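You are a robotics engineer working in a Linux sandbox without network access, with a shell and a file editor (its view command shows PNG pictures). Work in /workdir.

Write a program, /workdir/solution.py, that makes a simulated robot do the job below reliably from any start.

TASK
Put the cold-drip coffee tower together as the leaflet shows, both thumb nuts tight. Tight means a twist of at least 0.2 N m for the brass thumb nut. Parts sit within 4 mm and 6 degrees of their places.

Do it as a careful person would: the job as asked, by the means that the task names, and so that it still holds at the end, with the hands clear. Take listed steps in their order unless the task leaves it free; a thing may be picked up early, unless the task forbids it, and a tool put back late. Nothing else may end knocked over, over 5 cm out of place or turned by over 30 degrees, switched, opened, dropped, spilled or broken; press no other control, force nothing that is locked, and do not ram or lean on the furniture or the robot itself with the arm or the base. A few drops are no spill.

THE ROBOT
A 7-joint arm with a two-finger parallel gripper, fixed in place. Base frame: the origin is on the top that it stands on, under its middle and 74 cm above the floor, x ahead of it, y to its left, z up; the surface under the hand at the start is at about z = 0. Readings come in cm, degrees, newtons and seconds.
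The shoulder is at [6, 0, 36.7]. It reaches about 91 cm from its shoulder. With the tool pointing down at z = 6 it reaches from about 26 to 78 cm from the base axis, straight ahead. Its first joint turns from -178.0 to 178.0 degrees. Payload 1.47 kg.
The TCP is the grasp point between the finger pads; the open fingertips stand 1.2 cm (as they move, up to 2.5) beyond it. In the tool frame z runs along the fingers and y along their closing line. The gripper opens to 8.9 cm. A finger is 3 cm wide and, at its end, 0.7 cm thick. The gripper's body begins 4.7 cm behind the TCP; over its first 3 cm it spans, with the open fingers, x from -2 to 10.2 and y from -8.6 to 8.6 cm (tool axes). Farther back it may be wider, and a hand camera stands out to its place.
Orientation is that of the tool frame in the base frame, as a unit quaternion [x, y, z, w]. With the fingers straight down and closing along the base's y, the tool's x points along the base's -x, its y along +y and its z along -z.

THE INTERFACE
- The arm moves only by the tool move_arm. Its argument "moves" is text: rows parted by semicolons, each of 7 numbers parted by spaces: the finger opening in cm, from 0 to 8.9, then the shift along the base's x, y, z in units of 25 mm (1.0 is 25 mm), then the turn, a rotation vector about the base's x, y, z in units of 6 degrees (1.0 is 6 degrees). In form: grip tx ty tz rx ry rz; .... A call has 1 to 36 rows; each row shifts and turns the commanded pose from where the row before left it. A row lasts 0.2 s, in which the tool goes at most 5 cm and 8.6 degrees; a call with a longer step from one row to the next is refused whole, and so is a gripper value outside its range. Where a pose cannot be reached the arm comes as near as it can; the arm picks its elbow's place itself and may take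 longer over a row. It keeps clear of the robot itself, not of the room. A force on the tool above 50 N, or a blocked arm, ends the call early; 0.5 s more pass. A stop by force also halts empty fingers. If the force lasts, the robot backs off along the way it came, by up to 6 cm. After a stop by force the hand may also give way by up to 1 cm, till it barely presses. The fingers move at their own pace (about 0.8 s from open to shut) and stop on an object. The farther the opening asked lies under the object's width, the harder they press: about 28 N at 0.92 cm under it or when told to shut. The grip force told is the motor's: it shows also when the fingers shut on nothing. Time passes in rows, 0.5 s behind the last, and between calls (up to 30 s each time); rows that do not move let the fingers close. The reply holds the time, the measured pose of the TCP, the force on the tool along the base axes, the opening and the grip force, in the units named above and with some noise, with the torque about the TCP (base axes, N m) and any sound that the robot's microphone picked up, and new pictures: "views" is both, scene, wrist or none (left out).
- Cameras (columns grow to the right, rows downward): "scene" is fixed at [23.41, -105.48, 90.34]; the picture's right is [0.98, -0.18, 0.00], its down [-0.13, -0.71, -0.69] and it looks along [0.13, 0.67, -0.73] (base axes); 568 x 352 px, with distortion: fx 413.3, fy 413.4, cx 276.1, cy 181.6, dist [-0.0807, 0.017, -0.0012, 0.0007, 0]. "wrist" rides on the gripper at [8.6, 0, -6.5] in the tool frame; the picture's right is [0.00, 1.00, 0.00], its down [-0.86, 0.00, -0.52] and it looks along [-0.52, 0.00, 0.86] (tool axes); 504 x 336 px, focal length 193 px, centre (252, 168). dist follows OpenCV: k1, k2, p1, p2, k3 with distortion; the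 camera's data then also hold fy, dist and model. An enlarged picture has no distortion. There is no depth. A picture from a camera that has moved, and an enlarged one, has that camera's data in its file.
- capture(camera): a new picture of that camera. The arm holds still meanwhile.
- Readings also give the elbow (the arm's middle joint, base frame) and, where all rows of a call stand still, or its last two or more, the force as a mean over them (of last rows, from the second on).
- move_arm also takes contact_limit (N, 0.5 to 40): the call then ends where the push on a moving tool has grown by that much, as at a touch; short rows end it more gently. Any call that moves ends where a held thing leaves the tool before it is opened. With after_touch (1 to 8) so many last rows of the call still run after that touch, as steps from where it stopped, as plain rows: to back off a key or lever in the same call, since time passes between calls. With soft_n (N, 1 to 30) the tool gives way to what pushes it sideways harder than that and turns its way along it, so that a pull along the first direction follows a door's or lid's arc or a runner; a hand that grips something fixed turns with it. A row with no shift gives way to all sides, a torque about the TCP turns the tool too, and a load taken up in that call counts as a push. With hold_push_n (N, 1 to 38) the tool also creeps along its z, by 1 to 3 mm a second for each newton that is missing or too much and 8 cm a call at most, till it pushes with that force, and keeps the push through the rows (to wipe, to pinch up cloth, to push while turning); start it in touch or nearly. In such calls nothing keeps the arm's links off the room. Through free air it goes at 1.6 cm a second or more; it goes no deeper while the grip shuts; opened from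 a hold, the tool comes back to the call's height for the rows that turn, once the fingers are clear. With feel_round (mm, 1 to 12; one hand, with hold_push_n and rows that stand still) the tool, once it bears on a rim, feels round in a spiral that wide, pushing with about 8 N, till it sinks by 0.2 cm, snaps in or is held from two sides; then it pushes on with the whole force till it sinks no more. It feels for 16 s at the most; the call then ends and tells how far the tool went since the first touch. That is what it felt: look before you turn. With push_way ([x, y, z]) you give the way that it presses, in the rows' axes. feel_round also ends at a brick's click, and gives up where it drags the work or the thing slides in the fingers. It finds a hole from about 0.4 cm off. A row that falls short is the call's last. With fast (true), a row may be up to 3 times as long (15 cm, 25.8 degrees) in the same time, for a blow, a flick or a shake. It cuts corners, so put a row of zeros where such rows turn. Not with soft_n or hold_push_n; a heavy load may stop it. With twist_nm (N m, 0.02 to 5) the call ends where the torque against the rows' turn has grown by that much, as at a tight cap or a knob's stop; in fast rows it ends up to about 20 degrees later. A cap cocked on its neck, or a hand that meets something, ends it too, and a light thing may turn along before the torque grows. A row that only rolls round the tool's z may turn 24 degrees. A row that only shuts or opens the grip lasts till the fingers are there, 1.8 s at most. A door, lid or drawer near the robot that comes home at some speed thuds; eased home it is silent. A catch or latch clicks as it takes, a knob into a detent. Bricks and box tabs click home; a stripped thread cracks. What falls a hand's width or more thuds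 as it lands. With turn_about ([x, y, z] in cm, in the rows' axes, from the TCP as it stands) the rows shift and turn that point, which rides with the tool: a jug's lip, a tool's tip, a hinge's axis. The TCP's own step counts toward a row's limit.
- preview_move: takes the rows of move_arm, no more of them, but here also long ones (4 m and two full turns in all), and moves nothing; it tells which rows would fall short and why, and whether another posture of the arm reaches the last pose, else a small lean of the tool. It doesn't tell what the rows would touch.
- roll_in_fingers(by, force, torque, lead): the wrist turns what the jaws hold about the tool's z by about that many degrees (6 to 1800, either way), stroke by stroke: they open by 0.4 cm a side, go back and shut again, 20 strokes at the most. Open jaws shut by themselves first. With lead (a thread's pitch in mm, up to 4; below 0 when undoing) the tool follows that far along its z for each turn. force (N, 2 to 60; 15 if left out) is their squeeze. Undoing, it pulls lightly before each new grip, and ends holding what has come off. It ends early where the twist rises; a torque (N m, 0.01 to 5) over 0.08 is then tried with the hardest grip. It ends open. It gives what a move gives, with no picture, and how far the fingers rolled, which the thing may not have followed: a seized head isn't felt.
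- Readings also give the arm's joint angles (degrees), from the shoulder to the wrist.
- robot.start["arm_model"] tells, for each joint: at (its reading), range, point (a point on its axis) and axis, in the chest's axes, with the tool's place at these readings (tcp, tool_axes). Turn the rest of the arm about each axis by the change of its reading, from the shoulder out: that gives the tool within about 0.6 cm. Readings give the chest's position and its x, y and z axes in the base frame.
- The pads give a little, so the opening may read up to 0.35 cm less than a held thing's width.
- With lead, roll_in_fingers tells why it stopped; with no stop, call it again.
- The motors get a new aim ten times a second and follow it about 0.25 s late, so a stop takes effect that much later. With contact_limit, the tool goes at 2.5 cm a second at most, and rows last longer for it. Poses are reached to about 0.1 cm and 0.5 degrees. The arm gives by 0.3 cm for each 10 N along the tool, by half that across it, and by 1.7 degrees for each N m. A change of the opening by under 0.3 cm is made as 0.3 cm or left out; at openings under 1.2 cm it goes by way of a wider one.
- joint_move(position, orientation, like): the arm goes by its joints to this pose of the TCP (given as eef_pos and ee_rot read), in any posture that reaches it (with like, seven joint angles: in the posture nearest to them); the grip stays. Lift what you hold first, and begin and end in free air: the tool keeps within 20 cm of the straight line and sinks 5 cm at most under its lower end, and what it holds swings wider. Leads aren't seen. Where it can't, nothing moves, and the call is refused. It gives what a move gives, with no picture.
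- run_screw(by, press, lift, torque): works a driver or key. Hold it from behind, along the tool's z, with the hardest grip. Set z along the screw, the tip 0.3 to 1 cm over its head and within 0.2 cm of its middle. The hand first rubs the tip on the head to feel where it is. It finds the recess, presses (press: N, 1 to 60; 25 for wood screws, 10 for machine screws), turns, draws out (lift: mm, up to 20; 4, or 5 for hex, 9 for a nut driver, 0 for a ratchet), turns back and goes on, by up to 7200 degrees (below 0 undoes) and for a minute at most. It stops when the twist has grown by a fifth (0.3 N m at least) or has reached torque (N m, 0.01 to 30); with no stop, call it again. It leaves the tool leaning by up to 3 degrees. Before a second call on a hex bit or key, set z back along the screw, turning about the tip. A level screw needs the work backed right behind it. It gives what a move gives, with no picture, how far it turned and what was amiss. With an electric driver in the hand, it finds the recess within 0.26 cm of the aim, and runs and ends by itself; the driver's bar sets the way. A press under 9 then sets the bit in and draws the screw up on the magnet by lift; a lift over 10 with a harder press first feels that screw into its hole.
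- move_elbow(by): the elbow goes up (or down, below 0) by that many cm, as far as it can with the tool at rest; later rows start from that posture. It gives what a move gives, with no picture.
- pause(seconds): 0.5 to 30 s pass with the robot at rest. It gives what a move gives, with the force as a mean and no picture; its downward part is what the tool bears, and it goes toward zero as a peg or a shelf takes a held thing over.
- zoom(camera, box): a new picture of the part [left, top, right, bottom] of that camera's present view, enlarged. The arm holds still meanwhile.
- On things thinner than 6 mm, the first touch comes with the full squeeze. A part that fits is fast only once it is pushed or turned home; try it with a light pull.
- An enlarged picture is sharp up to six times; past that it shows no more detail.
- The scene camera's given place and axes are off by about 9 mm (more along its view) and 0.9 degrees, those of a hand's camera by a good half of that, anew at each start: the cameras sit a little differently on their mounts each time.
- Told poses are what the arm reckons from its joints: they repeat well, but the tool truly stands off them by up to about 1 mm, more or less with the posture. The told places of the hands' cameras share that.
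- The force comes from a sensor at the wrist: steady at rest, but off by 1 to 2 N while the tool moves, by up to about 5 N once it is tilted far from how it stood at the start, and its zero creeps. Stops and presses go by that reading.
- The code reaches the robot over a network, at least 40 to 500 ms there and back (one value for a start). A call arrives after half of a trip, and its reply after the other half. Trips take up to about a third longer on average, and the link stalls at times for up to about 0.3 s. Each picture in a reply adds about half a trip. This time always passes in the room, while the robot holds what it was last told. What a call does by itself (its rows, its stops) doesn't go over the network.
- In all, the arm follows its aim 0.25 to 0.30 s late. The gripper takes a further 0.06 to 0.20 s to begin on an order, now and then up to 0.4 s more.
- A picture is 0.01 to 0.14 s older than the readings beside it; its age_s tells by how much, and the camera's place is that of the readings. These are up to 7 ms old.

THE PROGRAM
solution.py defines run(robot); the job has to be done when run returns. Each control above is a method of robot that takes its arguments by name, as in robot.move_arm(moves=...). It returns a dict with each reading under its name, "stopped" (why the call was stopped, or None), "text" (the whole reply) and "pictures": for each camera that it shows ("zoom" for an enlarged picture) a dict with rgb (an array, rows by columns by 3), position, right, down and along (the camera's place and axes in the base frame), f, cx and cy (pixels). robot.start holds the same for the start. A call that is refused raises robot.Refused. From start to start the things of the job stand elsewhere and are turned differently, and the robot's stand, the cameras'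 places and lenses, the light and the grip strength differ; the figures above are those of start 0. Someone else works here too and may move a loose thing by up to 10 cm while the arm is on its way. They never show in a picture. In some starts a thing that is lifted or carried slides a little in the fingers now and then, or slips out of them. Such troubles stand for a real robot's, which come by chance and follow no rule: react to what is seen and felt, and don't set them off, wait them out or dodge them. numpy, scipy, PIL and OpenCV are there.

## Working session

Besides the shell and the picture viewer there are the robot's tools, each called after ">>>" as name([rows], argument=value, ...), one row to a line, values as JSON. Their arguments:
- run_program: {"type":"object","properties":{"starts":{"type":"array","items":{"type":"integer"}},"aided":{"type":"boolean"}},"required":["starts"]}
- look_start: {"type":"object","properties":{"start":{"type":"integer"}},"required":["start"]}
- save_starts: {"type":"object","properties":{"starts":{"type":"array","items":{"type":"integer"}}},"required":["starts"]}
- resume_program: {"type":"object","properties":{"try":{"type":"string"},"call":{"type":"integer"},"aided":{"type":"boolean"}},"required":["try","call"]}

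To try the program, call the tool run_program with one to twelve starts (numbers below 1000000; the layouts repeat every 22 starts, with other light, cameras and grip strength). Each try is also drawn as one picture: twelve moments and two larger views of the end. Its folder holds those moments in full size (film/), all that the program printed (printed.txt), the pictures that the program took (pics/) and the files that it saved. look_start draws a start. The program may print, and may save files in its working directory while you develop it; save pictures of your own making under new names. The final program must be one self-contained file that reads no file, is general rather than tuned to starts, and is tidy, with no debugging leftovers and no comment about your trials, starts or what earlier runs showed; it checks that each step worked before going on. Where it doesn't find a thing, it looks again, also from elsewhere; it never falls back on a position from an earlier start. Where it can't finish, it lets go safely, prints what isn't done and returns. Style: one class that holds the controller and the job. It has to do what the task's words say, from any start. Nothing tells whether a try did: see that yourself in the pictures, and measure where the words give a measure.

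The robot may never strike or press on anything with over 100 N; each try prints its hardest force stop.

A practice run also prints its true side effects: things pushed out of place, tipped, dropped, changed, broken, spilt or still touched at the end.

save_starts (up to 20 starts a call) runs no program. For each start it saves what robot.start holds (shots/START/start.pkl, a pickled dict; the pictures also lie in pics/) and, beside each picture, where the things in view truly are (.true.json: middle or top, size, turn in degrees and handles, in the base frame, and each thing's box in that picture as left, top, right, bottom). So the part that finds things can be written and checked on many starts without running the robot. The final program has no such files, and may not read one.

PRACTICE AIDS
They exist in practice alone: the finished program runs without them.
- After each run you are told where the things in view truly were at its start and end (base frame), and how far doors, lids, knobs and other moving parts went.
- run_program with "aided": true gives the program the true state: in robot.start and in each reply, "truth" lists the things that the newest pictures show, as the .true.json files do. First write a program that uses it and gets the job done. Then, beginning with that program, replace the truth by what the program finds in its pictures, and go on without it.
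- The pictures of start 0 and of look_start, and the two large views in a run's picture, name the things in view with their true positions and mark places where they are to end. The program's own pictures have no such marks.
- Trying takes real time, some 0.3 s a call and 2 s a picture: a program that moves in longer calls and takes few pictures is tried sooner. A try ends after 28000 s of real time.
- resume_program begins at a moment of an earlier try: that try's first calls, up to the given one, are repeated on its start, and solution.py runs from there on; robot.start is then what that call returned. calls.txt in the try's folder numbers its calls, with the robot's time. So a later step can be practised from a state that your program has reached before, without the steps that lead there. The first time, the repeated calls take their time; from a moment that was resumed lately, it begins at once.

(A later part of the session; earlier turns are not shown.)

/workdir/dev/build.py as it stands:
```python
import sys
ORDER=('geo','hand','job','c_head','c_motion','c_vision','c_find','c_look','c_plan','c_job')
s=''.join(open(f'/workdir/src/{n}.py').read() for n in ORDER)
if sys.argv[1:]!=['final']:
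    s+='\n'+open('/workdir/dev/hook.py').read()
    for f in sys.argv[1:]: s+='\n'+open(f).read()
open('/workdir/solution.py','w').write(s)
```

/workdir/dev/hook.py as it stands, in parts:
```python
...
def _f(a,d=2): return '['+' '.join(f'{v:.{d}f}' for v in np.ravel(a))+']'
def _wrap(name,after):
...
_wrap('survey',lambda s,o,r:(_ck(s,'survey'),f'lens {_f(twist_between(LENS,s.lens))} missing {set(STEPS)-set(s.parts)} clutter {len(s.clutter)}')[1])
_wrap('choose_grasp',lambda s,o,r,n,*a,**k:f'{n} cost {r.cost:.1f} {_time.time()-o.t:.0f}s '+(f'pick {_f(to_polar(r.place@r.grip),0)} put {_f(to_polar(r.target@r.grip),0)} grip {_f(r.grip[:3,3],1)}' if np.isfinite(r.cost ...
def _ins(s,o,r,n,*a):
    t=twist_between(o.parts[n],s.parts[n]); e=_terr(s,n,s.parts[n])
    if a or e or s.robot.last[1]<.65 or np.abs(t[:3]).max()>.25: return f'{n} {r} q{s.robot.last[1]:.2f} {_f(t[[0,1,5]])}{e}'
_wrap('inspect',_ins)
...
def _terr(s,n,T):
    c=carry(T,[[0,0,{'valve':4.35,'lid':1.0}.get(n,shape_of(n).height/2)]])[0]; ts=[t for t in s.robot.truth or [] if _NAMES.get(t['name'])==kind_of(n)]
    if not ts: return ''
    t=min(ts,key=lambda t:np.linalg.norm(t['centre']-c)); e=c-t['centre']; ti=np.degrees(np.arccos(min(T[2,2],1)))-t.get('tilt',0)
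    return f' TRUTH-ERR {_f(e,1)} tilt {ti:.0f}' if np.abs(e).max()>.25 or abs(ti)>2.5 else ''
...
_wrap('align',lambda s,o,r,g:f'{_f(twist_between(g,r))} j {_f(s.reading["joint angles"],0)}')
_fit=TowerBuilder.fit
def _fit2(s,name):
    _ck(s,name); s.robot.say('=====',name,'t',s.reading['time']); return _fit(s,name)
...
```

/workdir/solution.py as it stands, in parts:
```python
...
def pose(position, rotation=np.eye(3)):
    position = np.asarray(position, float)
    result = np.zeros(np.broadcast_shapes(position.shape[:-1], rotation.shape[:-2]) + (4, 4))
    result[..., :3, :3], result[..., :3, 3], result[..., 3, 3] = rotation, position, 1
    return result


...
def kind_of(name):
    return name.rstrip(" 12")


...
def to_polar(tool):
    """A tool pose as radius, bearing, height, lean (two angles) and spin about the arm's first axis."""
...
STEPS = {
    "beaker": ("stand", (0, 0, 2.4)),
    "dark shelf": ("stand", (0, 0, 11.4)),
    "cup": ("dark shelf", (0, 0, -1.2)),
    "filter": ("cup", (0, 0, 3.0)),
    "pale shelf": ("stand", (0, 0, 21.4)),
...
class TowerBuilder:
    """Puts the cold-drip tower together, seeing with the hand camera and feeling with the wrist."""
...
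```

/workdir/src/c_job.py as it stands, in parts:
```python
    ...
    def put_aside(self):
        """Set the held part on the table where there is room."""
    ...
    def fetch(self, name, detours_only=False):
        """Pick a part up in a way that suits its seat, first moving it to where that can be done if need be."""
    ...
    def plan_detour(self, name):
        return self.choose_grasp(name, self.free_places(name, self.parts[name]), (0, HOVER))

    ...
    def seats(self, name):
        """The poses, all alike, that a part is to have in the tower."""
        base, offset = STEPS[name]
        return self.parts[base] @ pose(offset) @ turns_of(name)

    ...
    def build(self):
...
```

```bash
cd /workdir && cat src/c_head.py src/c_motion.py src/c_vision.py
```

```text
class TowerBuilder:
    """Puts the cold-drip tower together, seeing with the hand camera and feeling with the wrist."""

    def __init__(self, robot):
        self.robot, self.reading = robot, robot.start
        self.aim, self.grip = self.tool, OPEN  # what the arm and the fingers were last told
        self.lens = LENS  # the camera's pose in the tool frame
        self.parts = {}  # the pose of each part that is not in the hand
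        self.held = self.in_hand = None  # the name of the part in the hand, and its pose in the tool frame
        self.width = 0  # of the part in the hand, between the pads
        self.clutter = np.zeros((0, 3))  # points on things that are no part of the job
        self.yard = None  # the edges of the area in which the parts lay
        self.corner = None  # where the map of the table begins
        self.lost = None  # where a part that is missing was last
        self.failed = []  # grasps that did not work
        self.done = []

    # ---- moving

    def call(self, control, **arguments):
        """Work a control of the robot, and notice if the part in the hand has gone."""
        self.reading = getattr(self.robot, control)(**arguments)
        lag = twist_between(self.aim, self.tool)
        if self.reading["stopped"] or np.abs(lag / [1, 1, 1, 4, 4, 4]).max() > 0.3:
            self.aim = self.tool
        elif control in ("move_arm", "joint_move"):
            self.aim = nudge(self.aim, 0.3 * lag)
        if self.held and self.reading["gripper_width"] < max(self.width - 0.7, 0.05):
            name, self.held, self.lost = self.held, None, self.tool @ self.in_hand
            raise Trouble(f"the {name} slipped out of the fingers")
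        return self.reading

    @property
    def tool(self):
        return pose(self.reading["eef_pos"], Rotation.from_quat(self.reading["ee_rot"]).as_matrix())

    @property
    def load(self):
        return self.held and (self.held, self.in_hand)

    @property
    def joints(self):
        return np.array(self.reading["joint angles"])

    def rows(self, tools):
        twists = [twist_between(a, b) / [2.5, 2.5, 2.5, 6, 6, 6] for a, b in zip([self.aim, *tools], tools)]
        return "; ".join(" ".join(f"{value:.4f}" for value in (self.grip, *twist)) for twist in twists)

    def follow(self, tools, **options):
        """Lead the tool through poses. False if something stopped it."""
        for batch in np.array_split(tools, -(-len(tools) // 36)):
            moves, self.aim = self.rows(batch), batch[-1]
            if self.call("move_arm", moves=moves, **options)["stopped"]:
                return False
        return True

    def can_follow(self, tools):
        """Whether the arm reaches these poses one after the other without a link touching anything."""
        joints = np.array(list(itertools.accumulate(tools, track, initial=self.joints)))
        return (arm_gap(joints, self.obstacles()).min() > 0.1
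                and "would fall short" not in self.robot.preview_move(moves=self.rows(tools)))

    def line(self, goal, step):
        twist = twist_between(self.aim, goal)
        count = int(max(np.linalg.norm(twist[:3]) / step, np.linalg.norm(twist[3:]) / 5)) + 1
        return nudge(self.aim, np.outer(np.arange(1, count + 1) / count, twist))

    def slide(self, goal, step=2.0, **options):
        return self.follow(self.line(goal, step), **options)

    def shift(self, by, step=2.0, **options):
        return self.slide(pose(by) @ self.aim, step, **options)

        self.grip = float(np.clip(opening, 0, OPEN))
        self.follow([self.aim])

    def rest(self):
        self.call("pause", seconds=0.5)

    def obstacles(self, without=None):
        return np.concatenate([carry(at, skin(shape_of(name).solids, 0.7)) for name, at in self.parts.items()
                               if name != without] + [self.clutter])

    def clearance(self, tools, opening, cloud, load=None):
        """At each tool pose: how near the hand and its load (name, pose in the hand) come to things, and to the table."""
        bodies = [(HAND_SOLIDS, np.eye(4)), (finger_solids(opening), ACROSS)]
        if load:
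            bodies.append((shape_of(load[0]).solids, load[1]))
        local = carry(inverse(tools).astype(np.float32), np.concatenate([cloud, OWN_BODY]).astype(np.float32))
        which, index = np.nonzero((np.abs(local[..., 0]) < 19) & (np.abs(local[..., 1]) < 13)
                                  & (np.abs(local[..., 2] + 8) < 23))
        gap, height = np.full(len(tools), 9.0), np.full(len(tools), 9.0)
        for solids, frame in bodies:
            inner, up = carry(inverse(frame), local[which, index]), (tools @ frame)[:, 2]
            np.minimum.at(gap, which, np.minimum.reduce([depth_in(solid, inner) for solid in solids]))
            for x, z0, z1, hx, hy in solids:
                flank = np.abs(up[:, :2]) @ [hx, hy] if hy else hx * np.hypot(up[:, 0], up[:, 1])
                height = np.minimum(height, up[:, 3] + x * up[:, 0] + np.minimum(z0 * up[:, 2], z1 * up[:, 2]) - flank)
        return gap, height

    def postures(self, tools, rise, cloud):
        """For each tool pose that is come to from straight above: what the best posture costs, and its joints up there."""
        arm = posture(tools[:, None], WRIST_ROLLS)
        joints, gap, play = arm.joints, 9, 90
        for height in np.linspace(0, rise, int(rise / 2.5) + 2):
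            joints = track(joints, raised(tools[:, None], height))
            gap, play = np.minimum(gap, arm_gap(joints, cloud)), np.minimum(play, joint_play(joints))
        spare = np.minimum(arm.spare, posture(raised(tools[:, None], rise), WRIST_ROLLS).spare)
        cost = ((arm.swivel / 25) ** 2 + (WRIST_ROLLS / 100) ** 2 + (arm.joints[..., 6] / 180) ** 2
                + lack(spare, 1.5) + 50 * lack(spare, 0.3) + 0.7 * lack(gap, 3) ** 2 + 15 * lack(gap, 0.8) + lack(play, 10) / 2)
        cost[(spare < 0.05) | (gap < 0.2) | (play < 1) | (arm.swivel > 45)] = np.inf
        return cost.min(axis=1), joints[np.arange(len(tools)), cost.argmin(axis=1)]

    def routes(self, start, goal):
        """Stations in polar terms for ways between two poses: plain ones first, then ones with chance detours."""
        plain = []
        for z, (near, far), out in itertools.product(np.arange(max(start[2], goal[2]), 54, 4),
                                                     ((0, 99), (30, 66), (38, 54)), (0, 5)):
            if not out or start[0] < 30:
                plain.append([start + [out, 0, 0.5, 0, 0, 0]] * (out > 0)
                             + [np.r_[np.clip(end[0], near, far), end[1], z, end[3:]] for end in (start, goal)])
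        yield [[]] + plain
        chance = np.random.default_rng(0)
        for _ in range(4 * bool(plain)):
            detours = chance.normal(size=(40, 2, 6)) * [5, 8, 4, 8, 8, 15] + [0, 0, 6, 0, 0, 0]
            yield [[start + a, *plain[chance.integers(len(plain))][-2:], goal + b] for a, b in detours]

    def ways_to(self, goal):
        """Stations of the joints that lead to a posture well clear of everything, the shortest way first."""
        cloud, opening = self.obstacles(), self.reading["gripper_width"]
        for routes in self.routes(to_polar(self.tool), to_polar(arm_frames(goal)[-1])):
            ways, rated = [], []
            for stations in routes:
                arm = posture(from_polar(stations)) if stations else Record(joints=[], spare=np.ones(1))
                if arm.spare.min() > 0.15:
                    ways.append(without_repeats([self.joints, *arm.joints, goal]))
            for way in sorted(ways, key=lambda way: len(sweep(way, 3))):
                joints = sweep(way, 3)
                if len(rated) > 1 and len(joints) > min(cost for cost, _ in rated):
                    break
                gap = np.min([*self.clearance(arm_frames(joints)[-1], opening, cloud, self.load), arm_gap(joints, cloud)], axis=0)
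                if gap[1:].min() > min(0.8, gap[0], gap[-1]) - 0.1 and joint_play(joints[1:]).min() > 0:
                    ease = np.minimum(np.arange(len(gap)), np.arange(len(gap))[::-1])
                    wanted = np.minimum(3.5, min(gap[0], gap[-1]) + ease)
                    rated.append((len(joints) + 3 * (lack(gap, wanted) ** 2).sum(), way))
            yield from (way for _, way in sorted(rated, key=lambda pair: pair[0]))

    def go(self, way):
        """Take the joints through stations, in legs so short that the robot has no cause to choose another way."""
        for joints in sweep(way, 70)[1:]:
            self.aim = arm_frames(joints)[-1]
            if self.call("joint_move", position=self.aim[:3, 3].tolist(), like=joints.tolist(),
                         orientation=Rotation.from_matrix(self.aim[:3, :3]).as_quat().tolist())["stopped"]:
                self.shift(2 * EZ)
                raise Trouble("the arm was stopped on its way")

    def reach(self, tool, rise=0):
        """Go through free air to a height over a pose, ready to come down to it. False if there is no way."""
        cost, joints = self.postures(tool[None], rise, self.obstacles())
        for refusals in range(4 * bool(np.isfinite(cost[0]))):
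            if (way := next(itertools.islice(self.ways_to(joints[0]), refusals, None), None)) is None:
                break
            try:
                self.go(way)
                return True
            except self.robot.Refused:
                self.aim = self.tool
        return False

    def travel(self, tool, rise):
        if not self.reach(tool, rise):
            raise Trouble("there is no free way for the arm")

    # ---- measuring parts in the hand camera's pictures

    def as_view(self, picture):
        axes = Rotation.from_matrix(np.c_[picture["right"], picture["down"], picture["along"]]).as_matrix()
        return Record(image=picture["rgb"].astype(np.float32), tool=pose(picture["position"], axes) @ inverse(LENS),
                      f=picture["f"], centre=np.array([picture["cx"], picture["cy"]]), fields={},
                      size=np.array(picture["rgb"].shape[1::-1]), opening=self.reading["gripper_width"], held=self.load)

    def foresee(self, tool):
        """The view, without its image, that the camera would have with the hand at a pose."""
        return Record(tool=tool, f=WIDE_F, centre=WIDE_SIZE / 2, size=WIDE_SIZE, opening=self.reading["gripper_width"],
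                      held=self.load)

    def eye(self, view):
        return (view.tool @ self.lens)[:3, 3]

    def project(self, view, points):
        local = carry(inverse(view.tool @ self.lens), points)
        return view.centre + view.f * local[..., :2] / np.maximum(local[..., 2:], 0.5)

    def pixels_per_cm(self, view, point):
        return view.f / max(carry(inverse(view.tool @ self.lens), [point])[0, 2], 1.0)

    def shown(self, view, points, name=None, place=None):
        """Which of the points, on the named part at that place, lie in the picture with nothing before them."""
        blockers = [(finger_solids(view.opening), view.tool @ ACROSS, 0.12), (HAND_SOLIDS[:1], view.tool, 0.12)]
        if name:
            blockers.append((shape_of(name).opaque, place, -0.04))
        if view.held and view.held[0] != name:
            blockers.append((shape_of(view.held[0]).solids, view.tool @ view.held[1], 0.25))
        blockers += [(shape_of(other).opaque, at, -0.04) for other, at in self.parts.items()
                     if other != name and np.linalg.norm((at[:3, 3] - points[0])[:2]) < 25]
        pixels, lifted = self.project(view, points), points + 0.2 * unit(self.eye(view) - points)
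        free = ((pixels > 3) & (pixels < view.size - 3)).all(axis=1)
        for solids, frame, grow in blockers:
            local = carry(inverse(frame), np.vstack([lifted[free], self.eye(view)]))
            hidden = np.zeros(len(local) - 1, bool)
            for solid in solids:
                hidden |= hidden_by(solid, local[:-1], local[-1], grow)
            free[free] = ~hidden
        return free

    def edges(self, name, place, view, spacing):
        """A part's edge points that a view shows: in the room, in the picture, and their normals there."""
        points, ways = outline(shape_of(name), carry(inverse(place), [self.eye(view)])[0], spacing)
        points, ways = carry(place, points), ways @ place[:3, :3].T
        keep = self.shown(view, points, name, place)
        points, ways = points[keep], ways[keep]
        pixels = self.project(view, points)
        tangent = unit(self.project(view, points + 0.01 * ways) - pixels)
        return points, pixels, tangent[:, ::-1] * [1, -1]

    def search(self, name, places, shifts, views, step):
        """Of all places, each moved by every shift: the one whose edges match the views best."""
        best = (-np.inf, places[0])
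        for place in places:
            total, count = np.zeros(len(shifts)), 10
            for view in views:
                points, _, normals = self.edges(name, place, view, 0.6)
                if len(points):
                    blur = max(0.8, round(1.2 * step * self.pixels_per_cm(view, places[0][:3, 3])) / 2)
                    if blur not in view.fields:
                        view.fields[blur] = edge_field(view.image, blur)
                    field = sample(view.fields[blur], self.project(view, points + shifts[:, None]))
                    doubled = np.c_[normals[:, 0] ** 2 - normals[:, 1] ** 2, 2 * normals.prod(axis=1)]
                    total, count = total + np.einsum("snk,nk->s", field, doubled), count + len(points)
            if total.max() / count > best[0]:
                best = (total.max() / count, pose(shifts[total.argmax()]) @ place)
        return best[1]

    def refine(self, name, start, views, freedom, with_lens=False, slack=(0.12, 0.06, 0.03), hold=0.0):
        """Slide a part along the twists in freedom till its edges lie on those in the views.

        Gives the place and the share of its edges that were found. With with_lens, the camera's seat
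        on the hand is fitted along with it. hold: so many edge points' worth of pull back to the start.
        """
        place, gone = start, np.zeros(len(freedom) + 6 * with_lens)
        arms = skin(shape_of(name).solids, 1.5) @ start[:3, :3].T
        moves = freedom[:, None, :3] + np.radians(np.cross(freedom[:, None, 3:], arms))
        levers = np.r_[np.linalg.norm(moves, axis=2).mean(axis=1), np.zeros(6 * with_lens)]
        for width in slack:
            terms = []
            for view in views:
                points, pixels, normals = self.edges(name, place, view, 0.2)
                if len(points) < 8:
                    continue
                scale = view.f / carry(inverse(view.tool @ self.lens), points)[:, 2]
                spread = np.maximum(width * scale, 0.6)
                offsets, clear = edge_peaks(view.image, pixels, normals, np.ceil(2.5 * spread.max()),
                                            max(3, 0.22 * np.median(scale)))
                pull = np.stack([((self.project(view, points + 0.01 * axis) - pixels) * normals).sum(axis=1) / 0.01
                                 for axis in np.eye(3)], axis=1)
                slopes = np.c_[pull, np.radians(np.cross(points - place[:3, 3], pull))] @ freedom.T
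                if with_lens:
                    axes = view.tool[:3, :3]
                    slopes = np.c_[slopes, -pull @ axes, -np.radians(np.cross(points - self.eye(view), pull)) @ axes]
                terms.append((slopes / spread[:, None], offsets / spread[:, None], clear))
            if not terms:
                return place, 0.0
            change, stiffness = 0 * gone, hold * (levers / width) ** 2
            for _ in range(8):
                normal, push, found = np.diag(0.05 + stiffness), -stiffness * gone, []
                for slopes, offsets, clear in terms:
                    votes = clear * np.exp(-0.5 * (offsets - (slopes @ change)[:, None]) ** 2)
                    mass = votes.sum(axis=1)
                    weight = mass / (mass + 0.15)
                    normal = normal + slopes.T @ (slopes * weight[:, None])
                    push = push + slopes.T @ (weight * (votes * offsets).sum(axis=1) / (mass + 1e-9))
                    found.append(votes.max(axis=1))
                change = np.linalg.solve(normal, push)
            place, gone = nudge(place, change[:len(freedom)] @ freedom), gone + change
            if with_lens:
                self.lens = nudge(self.lens, change[len(freedom):])
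        found = np.concatenate(found)
        return place, float(np.minimum(2 * found, 1).sum() / (len(found) + 5))
```

```bash
cd /workdir && cat src/c_find.py src/c_look.py
```

```text
    # ---- finding things on the table

    def flatten(self, view, image, z):
        """A view's image laid on the level plane at height z, in the map's cells, and which cells it covers."""
        covered = np.ones(image.shape[:2], np.float32)
        for x, z0, z1, hx, hy in finger_solids(view.opening):
            corners = list(itertools.product((x - hx - 0.2, x + hx + 0.2), (-hy - 0.3, hy + 0.3), (z0, z1 + 0.3)))
            if z1 > -3:
                pixels = self.project(view, carry(view.tool @ ACROSS, corners))
                cv2.fillConvexPoly(covered, cv2.convexHull(pixels.astype(np.int32)), 0)
        camera = np.array([[view.f, 0, view.centre[0] - 0.5], [0, view.f, view.centre[1] - 0.5], [0, 0, 1]])
        cells = np.array([[CELL, 0, self.corner[0]], [0, CELL, self.corner[1]], [0, 0, z], [0, 0, 1]])
        warp = dict(M=camera @ inverse(view.tool @ self.lens)[:3] @ cells, dsize=(MAP_SIZE, MAP_SIZE),
                    flags=cv2.INTER_LINEAR | cv2.WARP_INVERSE_MAP)
        eye, (rows, columns) = self.eye(view), np.ogrid[:MAP_SIZE, :MAP_SIZE]
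        near = np.hypot(self.corner[0] + CELL * columns - eye[0], self.corner[1] + CELL * rows - eye[1])
        return (cv2.warpPerspective(image, borderMode=cv2.BORDER_REPLICATE, **warp),
                (cv2.warpPerspective(covered, **warp) > 0.99) & (near < 1.3 * (eye[2] - z)))

    def edge_map(self, views, z, maps):
        """The edges that the views agree on at height z; maps keeps those worked out before."""
        if z not in maps:
            flat = [self.flatten(view, view.image, z) for view in views]
            maps[z] = (sum(edge_field(image, 0.8, 2.5) * covered[..., None] for image, covered in flat)
                       / sum((covered for _, covered in flat), 0.7)[..., None]).astype(np.float32)
        return maps[z]

    def spots(self, name, yaws, views, maps):
        """Where on the table the level edges of an upright part match best."""
        points, ways = outline(shape_of(name), 1000 * EZ, 0.2)
        keep = (np.abs(ways[:, 2]) < 0.8) & (points[:, 2] < 10)
        points, ways, levels = points[keep], ways[keep], np.round(points[keep, 2] / 0.7) * 0.7
        half = int(np.linalg.norm(points[:, :2], axis=1).max() / CELL) + 2
        scores = np.zeros((len(yaws), MAP_SIZE, MAP_SIZE), np.float32)
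        for score, yaw in zip(scores, yaws):
            cells = np.round(carry(turn(EZ, yaw), points)[:, 1::-1] / CELL).astype(int) + half
            doubled = 2 * (np.arctan2(ways[:, 1], ways[:, 0]) + np.radians(yaw + 90))
            for z in np.unique(levels):
                for channel, weights in enumerate((np.cos(doubled), np.sin(doubled))):
                    kernel = np.zeros((2 * half + 1, 2 * half + 1), np.float32)
                    np.add.at(kernel, tuple(cells[levels == z].T), weights[levels == z] / len(points))
                    score += cv2.filter2D(self.edge_map(views, z, maps)[..., channel], -1, kernel)
        return [pose([*(self.corner + CELL * np.array([column, row])), 0])
                @ turn(EZ, yaws[scores[:, row, column].argmax()]) for row, column in highest(scores.max(axis=0), 8)]

    def tint(self, name, place, views):
        """A part's colour against the grey table round it: lightness, red over green, blue over green (logs)."""
        model = shape_of(name)
        points = carry(place, skin(model.solids, 0.7) * [0.7, 0.7, 1])
        reach = np.linalg.norm((points - points.mean(axis=0))[:, :2], axis=1).max() / 0.7
        around = np.concatenate([(reach + out) * circle(24) for out in (1, 2.5, 4)]) + points.mean(axis=0) * [1, 1, 0]
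        tints = []
        for view in views:
            inner, outer = points[self.shown(view, points, name, place)], around[self.shown(view, around)]
            if len(inner) > len(points) / 8 and len(outer) > 12:
                own, table = (np.log(sample(view.image, self.project(view, p)) + 5) @ TINT_AXES for p in (inner, outer))
                greyest = np.argsort(np.linalg.norm(table[:, 1:] - [-0.1, 0.03], axis=1))[:len(table) // 2]
                tints.append(np.median(own, axis=0) - np.median(table[greyest], axis=0))
        return np.median(tints, axis=0) if tints else np.full(3, 9.0)

    def valve_spots(self, views):
        """Places for the valve, lying or leaning, with its knob at a brass patch that no other part explains."""
        cells = self.corner + CELL * np.moveaxis(np.indices((MAP_SIZE, MAP_SIZE))[::-1], 0, -1)
        tints = [np.log(view.image + 5) @ TINT_AXES for view in views]
        brass = [np.clip(-t[..., 2] - 2 * np.abs(t[..., 1] - 0.12), 0, 0.3).astype(np.float32) for t in tints]
        for height in (1.1, 2.6, 4.1, 5.6):
            flat = [self.flatten(view, image, height) for view, image in zip(views, brass)]
            agreed = sum(image * covered for image, covered in flat) / sum((covered for _, covered in flat), 0.7)
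            agreed = cv2.GaussianBlur(agreed, (0, 0), 1.5) - cv2.GaussianBlur(agreed, (0, 0), 5)
            for name, at in self.parts.items():
                if name in ("stand", "cup", "nut 1", "nut 2"):
                    local = carry(inverse(at), np.dstack([cells, 0 * agreed + 1]))
                    agreed[depth_in(shape_of(name).solids[1], local * [1, 1, 2.7 if name == "cup" else 1]) < 0.7] = 0
            for peak in highest(agreed, 5 if height < 2 else 2):
                knob = pose([*cells[tuple(peak)], height])
                tilt = turn(EY, np.degrees(np.arccos((height - 0.15) / 7.9))) @ pose(-7.9 * EZ)
                nearest = sorted(views, key=lambda view: np.linalg.norm(self.eye(view) - knob[:3, 3]))[:5]
                yield self.search("valve", knob @ turn(EZ, np.arange(0, 360, 7.5)) @ tilt,
                                  grid((EX, 0.6, 0.3), (EY, 0.6, 0.3)), nearest, 0.3)

    def find(self, name, views, maps):
        """Where the views show a loose part, or None."""
        part, best, found = kind_of(name), 0.49, None
        if name == "valve":
            places = self.valve_spots(views)
        else:
            places = self.spots(name, np.arange(0, part.period, 6) if part.period else [0], views, maps)
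        for place in places:
            place, share = self.refine(name, place, views, self.freedom(name, place), slack=(0.3, 0.12))
            taken = any(depth_in(solid, carry(inverse(at) @ place, [[0, 0, 0.6]]))[0] < 0.5
                        for other, at in self.parts.items() if name not in ("valve", "holder") and other != name
                        for solid in shape_of(other).solids)
            if share > best and not taken:
                odd = np.linalg.norm((self.tint(name, place, views) - part.tint) * [0.45, 1, 0.8])
                score = share - 2 * max(odd - 0.12 - 0.25 * np.linalg.norm(part.tint[1:]), 0)
                if score > best:
                    best, found = score, place
        return found

    def freedom(self, name, place):
        """The twists along which a part that rests on something is fitted."""
        if name == "valve":
            return np.r_[np.eye(6)[:2], np.c_[np.zeros((2, 3)), place[:3, :2].T]]
        return LEVEL if kind_of(name).period else LEVEL[:2]

    def find_stand(self, views, with_lens):
        """Find the stand by its ring and its posts; with_lens, fit the camera's seat on the hand to it."""
        lens = self.lens
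        for spot in self.spots("stand", [0], views, {}):
            nearest = sorted(views, key=lambda view: np.linalg.norm(self.eye(view) - spot[:3, 3]))[:4]
            place = self.search("stand", spot @ turn(EZ, np.arange(0, 180, 5)),
                                grid((EX, 1.2, 0.4), (EY, 1.2, 0.4)), nearest, 0.4)
            place, share = self.refine("stand", place, views, LEVEL, with_lens, (0.6, 0.6, 0.3, 0.15, 0.08))
            if share > 0.65 and np.linalg.norm((self.lens - LENS)[:3, 3]) < 3:
                return place
            self.lens = lens
        return None

    def find_clutter(self, views):
        """Points on whatever else stands about: the heights at which the views agree on its pattern."""
        heights, agreement = np.arange(0, 30, 0.7), []
        greys = [view.image.mean(axis=2) for view in views]
        for z in heights:
            total = squares = count = 0
            for view, grey in zip(views, greys):
                image, covered = self.flatten(view, grey, z)
                pattern = cv2.GaussianBlur(image, (0, 0), 0.7) - cv2.GaussianBlur(image, (0, 0), 2)
                pattern *= covered / np.sqrt(cv2.GaussianBlur(pattern ** 2, (0, 0), 2) + 2.5 ** 2)
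                total, squares, count = total + pattern, squares + pattern ** 2, count + covered
            agreement.append(cv2.GaussianBlur((total ** 2 - squares) / (count * (count - 1) + 4), (0, 0), 2))
        height = heights[np.argmax(agreement, axis=0)]
        smooth = ndimage.maximum_filter(height, 3) - ndimage.minimum_filter(height, 3) < 3
        patches, _ = ndimage.label((np.max(agreement, axis=0) > 0.27) & smooth)
        keep = (patches > 0) & (np.bincount(patches.ravel())[patches] > 60) & (height > 2)
        rows, columns = 3 * np.argwhere(keep[::3, ::3]).T
        points = np.c_[self.corner + CELL * np.c_[columns, rows], height[rows, columns]]
        known = np.concatenate([self.obstacles(), OWN_BODY])
        return points[cKDTree(known[:, :2]).query(points[:, :2])[0] > 3.5]

    # ---- looking

    def look(self):
        return self.as_view(self.robot.capture(camera="wrist")["pictures"]["wrist"])

    def close_up(self, points, margin=0.8):
        """An enlarged picture of what lies round the points."""
        wide = self.foresee(self.tool)
        pixels = self.project(wide, points).clip(0, WIDE_SIZE)
        span = np.ptp(pixels, axis=0) + 2 * margin * self.pixels_per_cm(wide, np.mean(points, axis=0))
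        size = np.clip(np.ceil((span / [3, 2]).max()), 28, 168) * np.array([3, 2])
        corner = np.clip((pixels.min(axis=0) + pixels.max(axis=0) - size) / 2, 0, WIDE_SIZE - size)
        box = [int(value) for value in (*corner, *(corner + size))]
        return self.as_view(self.robot.zoom(camera="wrist", box=box)["pictures"]["zoom"])

    def view_of(self, name, place, margin=0.8):
        return self.close_up(carry(place, skin(shape_of(name).solids, 1.5)), margin)

    def visit(self, tool):
        """Go to a pose to look from, or as little above it as leaves room. False if the arm can't."""
        tools = raised(tool, np.arange(0, 15, 2))
        gap = np.minimum(*self.clearance(tools, self.reading["gripper_width"], self.obstacles(), self.load))
        arrived = any(self.reach(free) for free in tools[(gap > 2) & (posture(tools).spare > 0.5)][:2])
        self.rest()
        return arrived

    def stations_for(self, point, tool):
        """Poses beside the tool's, or else upright over a point, from which the camera has a free view of that point."""
        radius, bearing, height = to_polar(pose(point))[:3]
        for over in [tool, *from_polar([(radius, bearing, height + 9, 0, 0, spin) for spin in (0, 90, -90)])]:
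            ahead, aside = over[:3, :2].T * [1, 1, 0]
            for station in pose([-6 * ahead, 10 * aside, -10 * aside]) @ over:
                if self.shown(self.foresee(station), point + 0.3 * EZ + circle(6)).all():
                    yield station
                    break

    def look_from(self, stations):
        """A wide picture from each station (in polar terms) that the arm can get to."""
        return [self.look() for station in stations if self.visit(from_polar(station))]

    def look_round(self, place, spread):
        """Wide pictures of a place from four sides."""
        radius, bearing = to_polar(place)[:2]
        return self.look_from([(np.clip(radius + out * spread - 2, 34, 74),
                                bearing + np.degrees(aside * spread / max(radius, 30)),
                                34, 0, -np.clip(radius - 20, 0, 35), 0) for out, aside in ((-1, 0), (0, 1), (1, 0), (0, -1))])

    def survey(self):
        """Find the stand, the loose parts and what else is in the way."""
        scene = self.robot.start["pictures"]["scene"]
        gaze = scene["position"] - scene["along"] * scene["position"][2] / scene["along"][2]
        bearing, side = to_polar(pose(gaze))[1], np.sign(np.cross(gaze, scene["position"])[2])
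        self.corner = gaze[:2] - CELL * MAP_SIZE / 2
        self.leave_start()
        rounds = ([(radius, bearing + side * aside, 38, 0, -lean, spin) for radius, aside, lean, spin in stations]
                  for stations in SURVEY_ROUNDS)
        views = []
        for stations in rounds:
            views += self.look_from(stations)
            if "stand" not in self.parts:
                if (stand := self.find_stand(views, with_lens=True)) is None:
                    continue
                self.parts["stand"], self.corner = stand, stand[:2, 3] - CELL * MAP_SIZE / 2
                views += self.calibrate(views)
            maps = {}
            for name in sorted(set(STEPS) - set(self.parts) | {"holder"}, key=lambda name: (name == "valve", name)):
                if (place := self.find(name, views, maps)) is not None:
                    self.parts[name] = place
            if set(STEPS) < set(self.parts):
                break
        if "stand" not in self.parts:
            raise Trouble("the stand was not found")
        self.yard = ConvexHull(self.obstacles()[:, :2]).equations
        self.clutter = self.find_clutter(views)

    def leave_start(self):
        """Rise over whatever may stand about, and unwind the wrist."""
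        radius, bearing, height, _, _, spin = to_polar(self.tool)
        spin = (spin + self.joints[6] + 180) % 360 - 180 - self.joints[6]
        for share in (1, 0.5, 0):
            self.slide(from_polar([radius, bearing, max(height, 40), 0, 0, share * spin]))

    def calibrate(self, earlier):
        """Look at the stand from three sides, and fit its place and the camera's seat to all views."""
        radius, bearing = to_polar(self.parts["stand"])[:2]
        wide, close = [], []
        for spin in (0, -120, 120):
            wide += self.look_from([(radius, bearing, 31, 0, 0, spin)])
            close.append(self.view_of("stand", self.parts["stand"]))
        self.parts["stand"], _ = self.refine("stand", self.parts["stand"], earlier + wide + close, LEVEL, True,
                                             (0.3, 0.15, 0.08, 0.04, 0.03))
        return wide

    def inspect(self, name, around=None):
        """Measure a part that rests on something from close by, and give the view. None if it is not where it was."""
        place = self.parts[name]
        self.rest()
        points = carry(place, skin(shape_of(name).solids, 1.5))
        view = self.close_up(points if around is None else points[np.linalg.norm(points - around, axis=1) < 12], 1.8)
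        fitted, share = self.refine(name, place, [view], self.freedom(name, place), hold=2)
        if share < 0.75:
            turns = (0, -3, 3, -6, 6) if name == "valve" or kind_of(name).period else [0]
            near = self.search(name, nudge(place, np.outer(turns, LEVEL[2])), grid((EX, 1.2, 0.1), (EY, 1.2, 0.1)), [view], 0.15)
            near, better = self.refine(name, near, [view], self.freedom(name, near), hold=2)
            if better > share + 0.1:
                fitted, share = near, better
        if share < 0.55:
            return None
        self.parts[name] = fitted
        return view

    def relocate(self, name, near):
        """Find a part that has gone from a place, looking from more and more sides."""
        self.parts.pop(name, None)
        self.lost, views = near, []
        for spread in (7, 16, 28):
            views += self.look_round(near, spread)
            if views and (place := self.find(name, views, {})) is not None:
                self.parts[name] = place
                return
        raise Trouble(f"the {name} was not found")

    def find_tower(self):
        """Find the stand anew, and take what is on it to have moved with it."""
        before, views = self.parts["stand"], []
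        for spread in (9, 18):
            views += self.look_round(before, spread)
            if views and (stand := self.find_stand(views, with_lens=False)) is not None:
                stand = stand @ turn(EZ, 180 * (stand[:3, 0] @ before[:3, 0] < 0))
                self.parts.update({name: stand @ inverse(before) @ self.parts[name] for name in ["stand", *self.done]})
                return
        raise Trouble("the stand was not found")

    def measure_held(self, standing=False):
        """Measure how the part sits in the hand, and give its place; standing: it has not been lifted yet."""
        self.rest()
        view = self.view_of(self.held, self.tool @ self.in_hand, 1.5)
        place, (x, y, z) = view.tool @ self.in_hand, view.tool[:3, :3].T
        if standing:
            fitted, share = self.refine(self.held, place, [view], self.freedom(self.held, place), hold=1)
        else:
            pads = view.tool @ pose(1.5 * EZ)
            rocking = np.r_[np.radians(np.cross(y, (place - pads)[:3, 3])), y]
            freedom = np.array([[*x, 0, 0, 0], [*y, 0, 0, 0], [*z, 0, 0, 0], rocking])
            fitted, share = self.refine(self.held, place, [view], freedom, hold=1)
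            if share < 0.6:
                rocked = pads @ turn(EY, np.arange(-24, 25, 3)) @ inverse(pads) @ place
                slid = self.search(self.held, rocked, grid((x, 1.5, 0.15), (z, 1.5, 0.15)), [view], 0.15)
                slid, better = self.refine(self.held, slid, [view], freedom, hold=1)
                if better > share + 0.15:
                    fitted, share = slid, better
        if share > 0.45:
            self.in_hand = inverse(view.tool) @ fitted
        return view.tool @ self.in_hand
```

```bash
cd /workdir && cat src/c_plan.py src/c_job.py; cat dev/t_plan.py dev/vt.py
```

```text
    # ---- choosing grasps

    def strain(self, name, tools, width, opening, rises):
        """What speaks against working at each tool pose, to be come to from straight above; inf where it can't be."""
        cloud, cost = self.obstacles(without=name), np.full(len(tools), np.inf)
        height = np.minimum(*(self.clearance(tools, gape, cloud[:0])[1] for gape in (width, opening)))
        left, gap = np.flatnonzero((height > 0) & (posture(tools).spare > 0.05)), np.full(len(tools), 9.0)
        for rise in rises:
            gap[left] = np.minimum(gap[left], self.clearance(raised(tools[left], rise), opening, cloud)[0])
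            left = left[gap[left] > -0.05]
        if len(left):
            bulk = carry(tools[left], [[10, 0, -8], [0, 7, -6], [0, -7, -6], [0, 0, -15], [0, 0, -25]])
            astray = lack(0.3 * bulk[..., 2], self.outside(bulk)).max(axis=1)
            cost[left] = (self.postures(tools[left], max(rises), cloud)[0] + astray / 5 + 100 * lack(height[left], 0.12)
                          + 1.5 * lack(gap[left], 2) ** 2 + 60 * lack(gap[left], 0.3))
        return cost

    def outside(self, points):
        """How far points lie outside of the area in which the parts were found."""
        return (points[..., :2] @ self.yard[:, :2].T + self.yard[:, 2]).max(axis=-1)

    def choose_grasp(self, name, targets, rises):
        """The best way to take a part to one of targets: its cost, the grip, and the tool's pose for taking it."""
        best, places = Record(cost=np.inf), self.parts[name] @ turns_of(name)
        for grip in grips_for(name):
            if grip.cost >= best.cost:
                break
            tools = places @ grip.pose
            taking = grip.cost + self.strain(name, tools, grip.width, grip.width + 0.9, (0, HOVER / 2, HOVER))
            for tool in self.failed:
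                taking += 4 * (np.abs(tools - tool)[:, :3] * [4, 4, 4, 0.5] < 1).all(axis=(1, 2))
            if taking.min() < best.cost:
                cost = taking.min() + self.strain(name, targets @ grip.pose, grip.width, grip.width + 1.2, rises).min()
                if cost < best.cost:
                    best = Record(cost=cost, grip=grip, tool=tools[taking.argmin()])
        return best

    def choose_place(self, places, rises):
        """Of places for the held part, the one that suits its grip best."""
        cost = self.strain(self.held, places @ inverse(self.in_hand), self.width, self.width + 1.2, rises)
        if not np.isfinite(cost.min()):
            raise Trouble(f"the {self.held} can't be set down as it is held")
        return places[cost.argmin()]

    def free_places(self, name, near):
        """Places on the table, between the parts and well within reach, where a part may be put down."""
        spots = self.parts["stand"][:3, 3] * [1, 1, 0] + grid((EX, 44, 2), (EY, 44, 2))
        radius = np.linalg.norm((spots - SHOULDER)[:, :2], axis=1)
        spots = spots[(radius > 30) & (radius < 66) & (self.outside(spots) < 0)]
        rest = VALVE_LYING if name == "valve" else np.eye(4)
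        body = carry(rest, skin(shape_of(name).solids, 1.5)) * [1, 1, 0]
        centre = (body.max(axis=0) + body.min(axis=0)) / 2
        places = (pose(spots)[:, None] @ turn(EZ, np.arange(0, 360, 15)) @ pose(-centre)).reshape(-1, 4, 4)
        feet = carry(places, np.unique(body.round(1), axis=0))
        cloud = np.concatenate([self.obstacles(without=name), OWN_BODY])
        room = cKDTree(cloud[:, :2]).query(feet[..., :2], distance_upper_bound=7)[0].min(axis=1).clip(0, 7)
        room -= 2 * lack(1, self.outside(feet).max(axis=1)) + np.linalg.norm((places - near)[:, :2, 3], axis=1) / 30
        return places[np.argsort(-room)[:180:2]] @ rest

    # ---- handling

    def take(self, name, plan):
        """Pick a part up as planned. False if it has moved meanwhile or is not got at, so that a new plan is needed."""
        width, before = plan.grip.width, self.parts[name]
        room = self.clearance(raised(plan.tool, np.arange(0, HOVER)), width + 0.9, self.obstacles(without=name))[0].min()
        opening = width + np.clip(2 * room - 0.3, 0.9, 2)
        self.failed.append(plan.tool)
        self.set_grip(min(opening, self.grip))
        if not self.reach(plan.tool, HOVER):
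            return False
        self.set_grip(opening)
        if not (above := self.inspect(name)):
            self.relocate(name, before)
            return False
        seen, moved = self.parts[name], twist_between(before, self.parts[name])
        if np.linalg.norm(moved[:3]) > min(room, 0.7) + 0.15 or np.linalg.norm(moved[3:]) > 5:
            self.failed.pop()
            return False
        tool = seen @ inverse(before) @ plan.tool
        if not self.can_follow(self.line(tool, 1.0)):
            return False
        self.slide(raised(tool, HOVER - 0.5))
        arrived = self.slide(tool, 0.5, contact_limit=5)
        beside = self.inspect(name)
        if not (arrived and beside and np.linalg.norm((self.parts[name] - seen)[:3, 3]) < 0.4):
            self.slide(raised(tool, HOVER))
            return False
        place, _ = self.refine(name, self.parts[name], [above, beside], np.r_[self.freedom(name, seen), [UPWARD]], hold=0.3)
        self.set_grip(width - 1.2)
        if not max(width - 0.55, 0.05) < self.reading["gripper_width"] < width + 0.35:
            self.set_grip(opening)
            self.shift(HOVER * EZ)
            return False
        self.failed.pop()
        place = place @ inverse(seen) @ tool @ inverse(plan.grip.pose)
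        self.held, self.width, self.in_hand = name, width, inverse(self.tool) @ place
        del self.parts[name]
        self.measure_held(standing=True)
        path = raised(self.aim, np.arange(0, HOVER + 0.1, 1))
        gap = self.clearance(path, width, self.obstacles(), self.load)[0]
        blocked = np.flatnonzero(gap < min(gap[0] - 0.3, 0.5))
        self.follow(path[:max(blocked[0] - 1, 3)] if len(blocked) else path)
        return True

    def let_go(self, place):
        """Open the fingers and draw the hand up off the part, which stays at place."""
        name, self.held = self.held, None
        self.parts[name] = place
        self.set_grip(self.width + 1.2)
        self.shift(HOVER * EZ)

    def put_aside(self):
        """Set the held part on the table where there is room."""
        places = self.free_places(self.held, self.measure_held())
        place = self.choose_place(raised(places, 0.3), (0, HOVER))
        self.travel(place @ inverse(self.in_hand), HOVER)
        self.measure_held()
        self.slide(raised(place, 0.9) @ inverse(self.in_hand), 1.0)
        self.slide(raised(place, -0.5) @ inverse(self.in_hand), 0.2, contact_limit=4)
        self.let_go(raised(place, -0.3))

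    def fetch(self, name, detours_only=False):
        """Pick a part up in a way that suits its seat, first moving it to where that can be done if need be."""
        patience = 12
        for _ in range(10):
            plan = Record(cost=np.inf) if detours_only else self.choose_grasp(name, self.seats(name), rises_of(name))
            detour = self.plan_detour(name) if plan.cost > patience else plan
            direct = plan.cost <= detour.cost + patience / 2
            if not np.isfinite(min(plan.cost, detour.cost)):
                raise Trouble(f"there is no way to take the {name}")
            if self.take(name, plan if direct else detour):
                if direct or detours_only:
                    return
                self.put_aside()
                patience *= 3
        raise Trouble(f"the {name} could not be picked up")

    def plan_detour(self, name):
        return self.choose_grasp(name, self.free_places(name, self.parts[name]), (0, HOVER))

    def align(self, goal):
        """Bring the held part to a nearby pose as exactly as the arm's steps allow, and give its place."""
        for _ in range(5):
            place = self.measure_held()
            error = twist_between(place, goal)
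            if np.abs(error[3:]).max() > 0.5:
                self.slide(goal @ inverse(self.in_hand), 1.0)
            elif np.abs(error[:3] / [1, 1, 3]).max() > 0.055:
                self.shift(error[:3], 1.0)
            else:
                return place
        return self.measure_held()

    # ---- the job

    def seats(self, name):
        """The poses, all alike, that a part is to have in the tower."""
        base, offset = STEPS[name]
        return self.parts[base] @ pose(offset) @ turns_of(name)

    def sight_seat(self, name):
        """Carry the held part up to its seat, and measure from there what it goes onto."""
        for second_try in (False, True):
            if second_try:
                self.find_tower()
            mouth = raised(self.choose_place(self.seats(name), rises_of(name)), kind_of(name).entry)
            stations = self.stations_for(mouth[:3, 3], raised(mouth, 3) @ inverse(self.in_hand))
            if any(self.visit(station) and self.inspect(STEPS[name][0], mouth[:3, 3]) for station in stations):
                return
        raise Trouble(f"the seat of the {name} is not to be seen")

    def insert(self, name):
        """Lower the held part into its seat, trying a little to the sides where it catches."""
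        part = kind_of(name)
        self.sight_seat(name)
        self.measure_held()
        target, height = self.choose_place(self.seats(name), rises_of(name)), part.entry + 0.6
        self.travel(raised(target, part.drop) @ inverse(self.in_hand), part.entry + 2 - part.drop)
        self.slide(raised(target, height) @ inverse(self.in_hand), 1.0)
        for aside in [0 * EX, *(0.1 * circle(5)), *(0.2 * circle(7))]:
            above = self.align(pose(aside) @ raised(target, height))[2, 3] - target[2, 3] - part.drop
            top = self.tool[2, 3]
            self.shift(-(above + 0.15) * EZ, 0.15, contact_limit=3.5)
            short = above - (top - self.tool[2, 3])
            if short < np.clip((part.entry - part.drop) / 2, 0.3, 0.7):
                self.let_go(target)
                return
            height = part.drop + short + 0.6
            self.shift(0.6 * EZ)
        self.shift((part.entry + 2 - height) * EZ, 0.5)
        raise Trouble(f"the {name} does not go into its seat")

    def tighten(self, name):
        """Turn a nut that is on its stud down till it is tight."""
        nut, grip = kind_of(name), grips_for(name)[0].pose
        self.parts[name] = raised(self.parts[name], nut.drop)
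        tools = self.parts[name] @ turns_of(name) @ grip
        tool = tools[self.strain(name, tools, nut.width, nut.width + 1.2, (0, 4)).argmin()]
        self.travel(tool, 4)
        if not (self.inspect(name) and self.slide(pose(self.parts[name][:3, 3] + grip[:3, 3], tool[:3, :3]), 0.4, contact_limit=5)):
            self.slide(raised(tool, HOVER))
            raise Trouble(f"the fingers do not get round the {name}")
        for _ in range(5):
            tight = "torque" in str(self.call("roll_in_fingers", by=1080, torque=0.25, lead=LEAD)["stopped"])
            if tight:
                break
        self.call("roll_in_fingers", by=45, force=60, torque=0.4, lead=LEAD)
        self.parts[name] = raised(self.parts[name], -nut.drop)
        self.set_grip(nut.width + 1.2)
        self.shift(HOVER * EZ)
        if not tight:
            raise Trouble(f"the {name} does not get tight")

    def check(self, name):
        """Make sure that a part sits in its place, if need be by looking from other sides."""
        seat, middle = self.parts[name], np.array([[0, 0, shape_of(name).height / 2]])
        freedom = np.eye(6)[:6 if kind_of(name).period else 5]
        for station in [None, *self.stations_for(carry(seat, 2 * middle)[0], self.tool)][:4]:
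            if station is None or self.visit(station):
                self.rest()
                place, share = self.refine(name, seat, [self.view_of(name, seat)], freedom, slack=(0.2, 0.12, 0.06, 0.03), hold=0.5)
                if share > 0.55:
                    self.parts[name] = pose((carry(place, middle) - middle)[0], seat[:3, :3])
                    if np.linalg.norm((self.parts[name] - seat)[:3, 3]) < 0.4 and place[2, 2] > np.cos(np.radians(5)):
                        return
        raise Trouble(f"the {name} is not in its place")

    def fit(self, name):
        """Put one part in its place, trying again after each mishap."""
        for _ in range(6):
            try:
                if self.held:
                    self.put_aside()
                if name not in self.parts:
                    self.relocate(name, self.parts["stand"] if self.lost is None else self.lost)
                self.fetch(name)
                self.insert(name)
                if name.startswith("nut"):
                    self.tighten(name)
                self.check(name)
                return
            except Trouble as trouble:
                print(f"Trying again: {trouble}.")
        raise Trouble(f"the {name} could not be fitted")

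    def gather(self):
        """Bring within easy reach any part to which the growing tower would bar the way."""
        loose, barred = dict(self.parts), []
        for name in STEPS:
            if name in loose and self.plan_detour(name).cost > 15:
                barred.append(name)
            self.parts[name] = self.seats(name)[0]
        self.parts = loose
        for name in barred:
            if self.plan_detour(name).cost < 15:
                try:
                    self.fetch(name, detours_only=True)
                    self.put_aside()
                except Trouble as trouble:
                    print(f"Leaving the {name} for later: {trouble}.")

    def build(self):
        if not self.parts:
            self.survey()
            self.gather()
        for name in STEPS:
            if name not in self.done:
                self.fit(name)
                self.done.append(name)


def run(robot):
    TowerBuilder(robot).build()
import sys; sys.path.insert(0,'/workdir/dev')
from vt import *
_f=lambda a,d=0:'['+' '.join(f'{v:.{d}f}' for v in np.ravel(a))+']'
def setup(s):
    v=new(); th=json.load(open(f'/workdir/shots/{s}/pics/000_scene.true.json'))['things']; v.parts=truth_of(th)
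    if v.parts['valve'][2,2]<.2: v.parts['valve'][2,3]=0.15
    v.yard=ConvexHull(v.obstacles()[:,:2]).equations
    return v
def show(r): return f'{r.cost:.1f} '+(f'pick {_f(to_polar(r.tool))} w{r.grip.width} grip {_f(r.grip.pose[:3,3],1)}' if np.isfinite(r.cost) else '')
def aside(v,n,d):
    v.held,v.width,v.in_hand=n,d.grip.width,inverse(d.grip.pose); P=v.parts.pop(n); v.parts[n]=v.choose_place(v.free_places(n,P),(0,7)); v.held=None
if __name__=='__main__':
  for s in map(int,sys.argv[1:]):
    v=setup(s); out=[]; t0=time.time()
    loose=dict(v.parts); barred=[]
    for n in STEPS:
        if n in loose and (c:=v.plan_detour(n).cost)>15: barred.append((n,c))
        v.parts[n]=v.seats(n)[0]
    v.parts=loose; t1=time.time()
    for n,c in barred:
        d=v.plan_detour(n); out.append(f'  GATHER {n} later {c:.1f} now '+show(d))
        if d.cost<15: aside(v,n,d)
    for n in STEPS:
        if n not in v.parts: out.append('  no '+n); v.parts[n]=v.seats(n)[0]; continue
        for k in range(2):
            r=v.choose_grasp(n,v.seats(n),rises_of(n)); tag=''
            if r.cost>=12 and k==0:
                d=v.plan_detour(n)
                if r.cost>d.cost+6: tag=f'DETOUR({r.cost:.0f})'; r=d
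            if r.cost>7 or k or tag: out.append(f'  {n} {tag} '+show(r))
            if not tag: break
            aside(v,n,r)
        v.parts[n]=v.seats(n)[0]
    print('start',s,round(t1-t0),round(time.time()-t1),'s'+''.join('\n'+o for o in out),flush=True)
import sys,pickle,json,glob,time,os
sys.path.insert(0,'/workdir/dev')
from mont import mont
ORDER=('geo','hand','job','c_head','c_motion','c_vision','c_find','c_look','c_plan','c_job')
src=''.join(open(f'/workdir/src/{n}.py').read() for n in ORDER if os.path.exists(f'/workdir/src/{n}.py'))
exec(compile(src,'/workdir/dev/all.py','exec')); open('/workdir/dev/all.py','w').write(src)
NAMES={'coffee tower stand':'stand','clear beaker':'beaker','dark shelf':'dark shelf','amber grounds cup':'cup','coffee filter':'filter','pale shelf':'pale shelf','blue water tank':'tank','wooden tank lid':'lid','brass drip valve':'valve','brass thumb nut':'nut','wooden valve holder':'holder'}
def truth_of(things):
    out={};k=0
    for t in things:
        n=NAMES.get(t['name'])
        if not n: continue
        if n=='nut': k+=1; n=f'nut {k}'
        c=np.array(t['centre'],float)
        if n=='valve': out[n]=pose(c)@turn(EZ,t['yaw']+VOFF)@turn(EY,t['tilt'])@pose([0,0,-4.35])
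        else: out[n]=pose(c-[0,0,t['size'][2]/2 if c[2]-t['size'][2]/2>.15 else c[2]])@turn(EZ,t['yaw'])
    return out
VOFF=-90
def new():
    return TowerBuilder(Record(start={'gripper_width':8.88,'eef_pos':[30,0,30],'ee_rot':[0,1,0,0]}))
def draw(v,view,items,k=1):
    im=cv2.resize(view.image.astype(np.uint8),None,fx=k,fy=k,interpolation=cv2.INTER_CUBIC)
    for n,T in items:
        for p in v.edges(n,T,view,.25)[1]: cv2.circle(im,(int((p[0]*k-.5)*8),int((p[1]*k-.5)*8)),5,(255,0,255),-1,cv2.LINE_AA,3)
    return im
```

```bash
cd /workdir && python3 - <<'E'
p='dev/hook.py'; s=open(p).read()
s=s.replace("_NAMES.get(t['name'])==kind_of(n)]","_NAMES.get(t['name'])==n.rstrip(' 12')]")
s=s.replace("(f'pick {_f(to_polar(r.place@r.grip),0)} put {_f(to_polar(r.target@r.grip),0)} grip {_f(r.grip[:3,3],1)}' if np.isfinite(r.cost) else '')","(f'pick {_f(to_polar(r.tool),0)} w{r.grip.width} grip {_f(r.grip.pose[:3,3],1)}' if np.isfinite(r.cost) else '')")
s=s.replace("return f'{n} {r} q{s.robot.last[1]:.2f} {_f(t[[0,1,5]])}{e}'","return f'{n} {bool(r)} q{s.robot.last[1]:.2f} {_f(t[[0,1,5]])}{e}'")
s=s.replace("_fit=TowerBuilder.fit\n","_wrap('reach',lambda s,o,r,t,*a:'' if r else f'FAILED {_f(to_polar(t),0)}')\n_wrap('can_follow',lambda s,o,r,*a:'' if r else 'NO')\n_fit=TowerBuilder.fit\n")
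open(p,'w').write(s)
p='src/c_job.py'; s=open(p).read()
old=s[s.index("        loose, barred = dict(self.parts), []"):s.index("    def build(self):")]
new='''        loose, later = dict(self.parts), {}
        for name in STEPS:
            if name in loose:
                later[name] = self.plan_detour(name).cost
            self.parts[name] = self.seats(name)[0]
        self.parts = loose
        for name, cost in later.items():
            if cost > 15 and self.plan_detour(name).cost < cost - 5:
                try:
                    self.fetch(name, detours_only=True)
                    self.put_aside()
                except Trouble as trouble:
                    print(f"Leaving the {name} for later: {trouble}.")

'''
s=s.replace(old,new)
s=s.replace("ahead, aside = over[:3, :2].T * [1, 1, 0]","ahead, aside = over[:3, :2].T * [1, 1, 0]")
open(p,'w').write(s)
E
grep -n "TINT_AXES" src/*.py | head -3; python3 dev/build.py; python3 -m pyflakes solution.py 2>&1 | head
```

```text
src/c_find.py:57:                own, table = (np.log(sample(view.image, self.project(view, p)) + 5) @ TINT_AXES for p in (inner, outer))
src/c_find.py:65:        tints = [np.log(view.image + 5) @ TINT_AXES for view in views]
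python3.13: No module named pyflakes
```

```bash
cd /workdir && grep -n "TINT_AXES =" -r src src_v3; cat > dev/undefined.py <<'E'
import ast,builtins,sys
t=ast.parse(open('/workdir/solution.py').read())
defined=set(dir(builtins))
for n in ast.walk(t):
    if isinstance(n,(ast.FunctionDef,ast.ClassDef)): defined.add(n.name)
    elif isinstance(n,ast.Name) and isinstance(n.ctx,ast.Store): defined.add(n.id)
    elif isinstance(n,ast.arg): defined.add(n.arg)
    elif isinstance(n,(ast.Import,ast.ImportFrom)):
        for a in n.names: defined.add((a.asname or a.name).split('.')[0])
    elif isinstance(n,ast.ExceptHandler) and n.name: defined.add(n.name)
used={n.id for n in ast.walk(t) if isinstance(n,ast.Name) and isinstance(n.ctx,ast.Load)}
attrs={n.attr for n in ast.walk(t) if isinstance(n,ast.Attribute)}
print('undefined',used-defined)
top={n.name for n in t.body if isinstance(n,ast.FunctionDef)}|{x.id for n in t.body if isinstance(n,ast.Assign) for y in n.targets for x in ast.walk(y) if isinstance(x,ast.Name)}
print('unused top',top-used)
c=[n for n in t.body if isinstance(n,ast.ClassDef) and n.name=='TowerBuilder'][0]
ms={n.name for n in c.body if isinstance(n,ast.FunctionDef)}
print('unused methods',ms-attrs)
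sa={n.attr for n in ast.walk(c) if isinstance(n,ast.Attribute) and isinstance(n.value,ast.Name) and n.value.id=='self'}
st={n.attr for n in ast.walk(c) if isinstance(n,ast.Attribute) and isinstance(n.value,ast.Name) and n.value.id=='self' and isinstance(n.ctx,ast.Store)}
print('unknown self.',sa-st-ms)
E
python3 dev/undefined.py
```

```text
src_v3/hand.py:107:TINT_AXES = np.array([[0, 1, 0], [1, -1, 0], [0, -1, 1]]).T
undefined {'TINT_AXES'}
unused top {'run'}
unused methods set()
unknown self. set()
```

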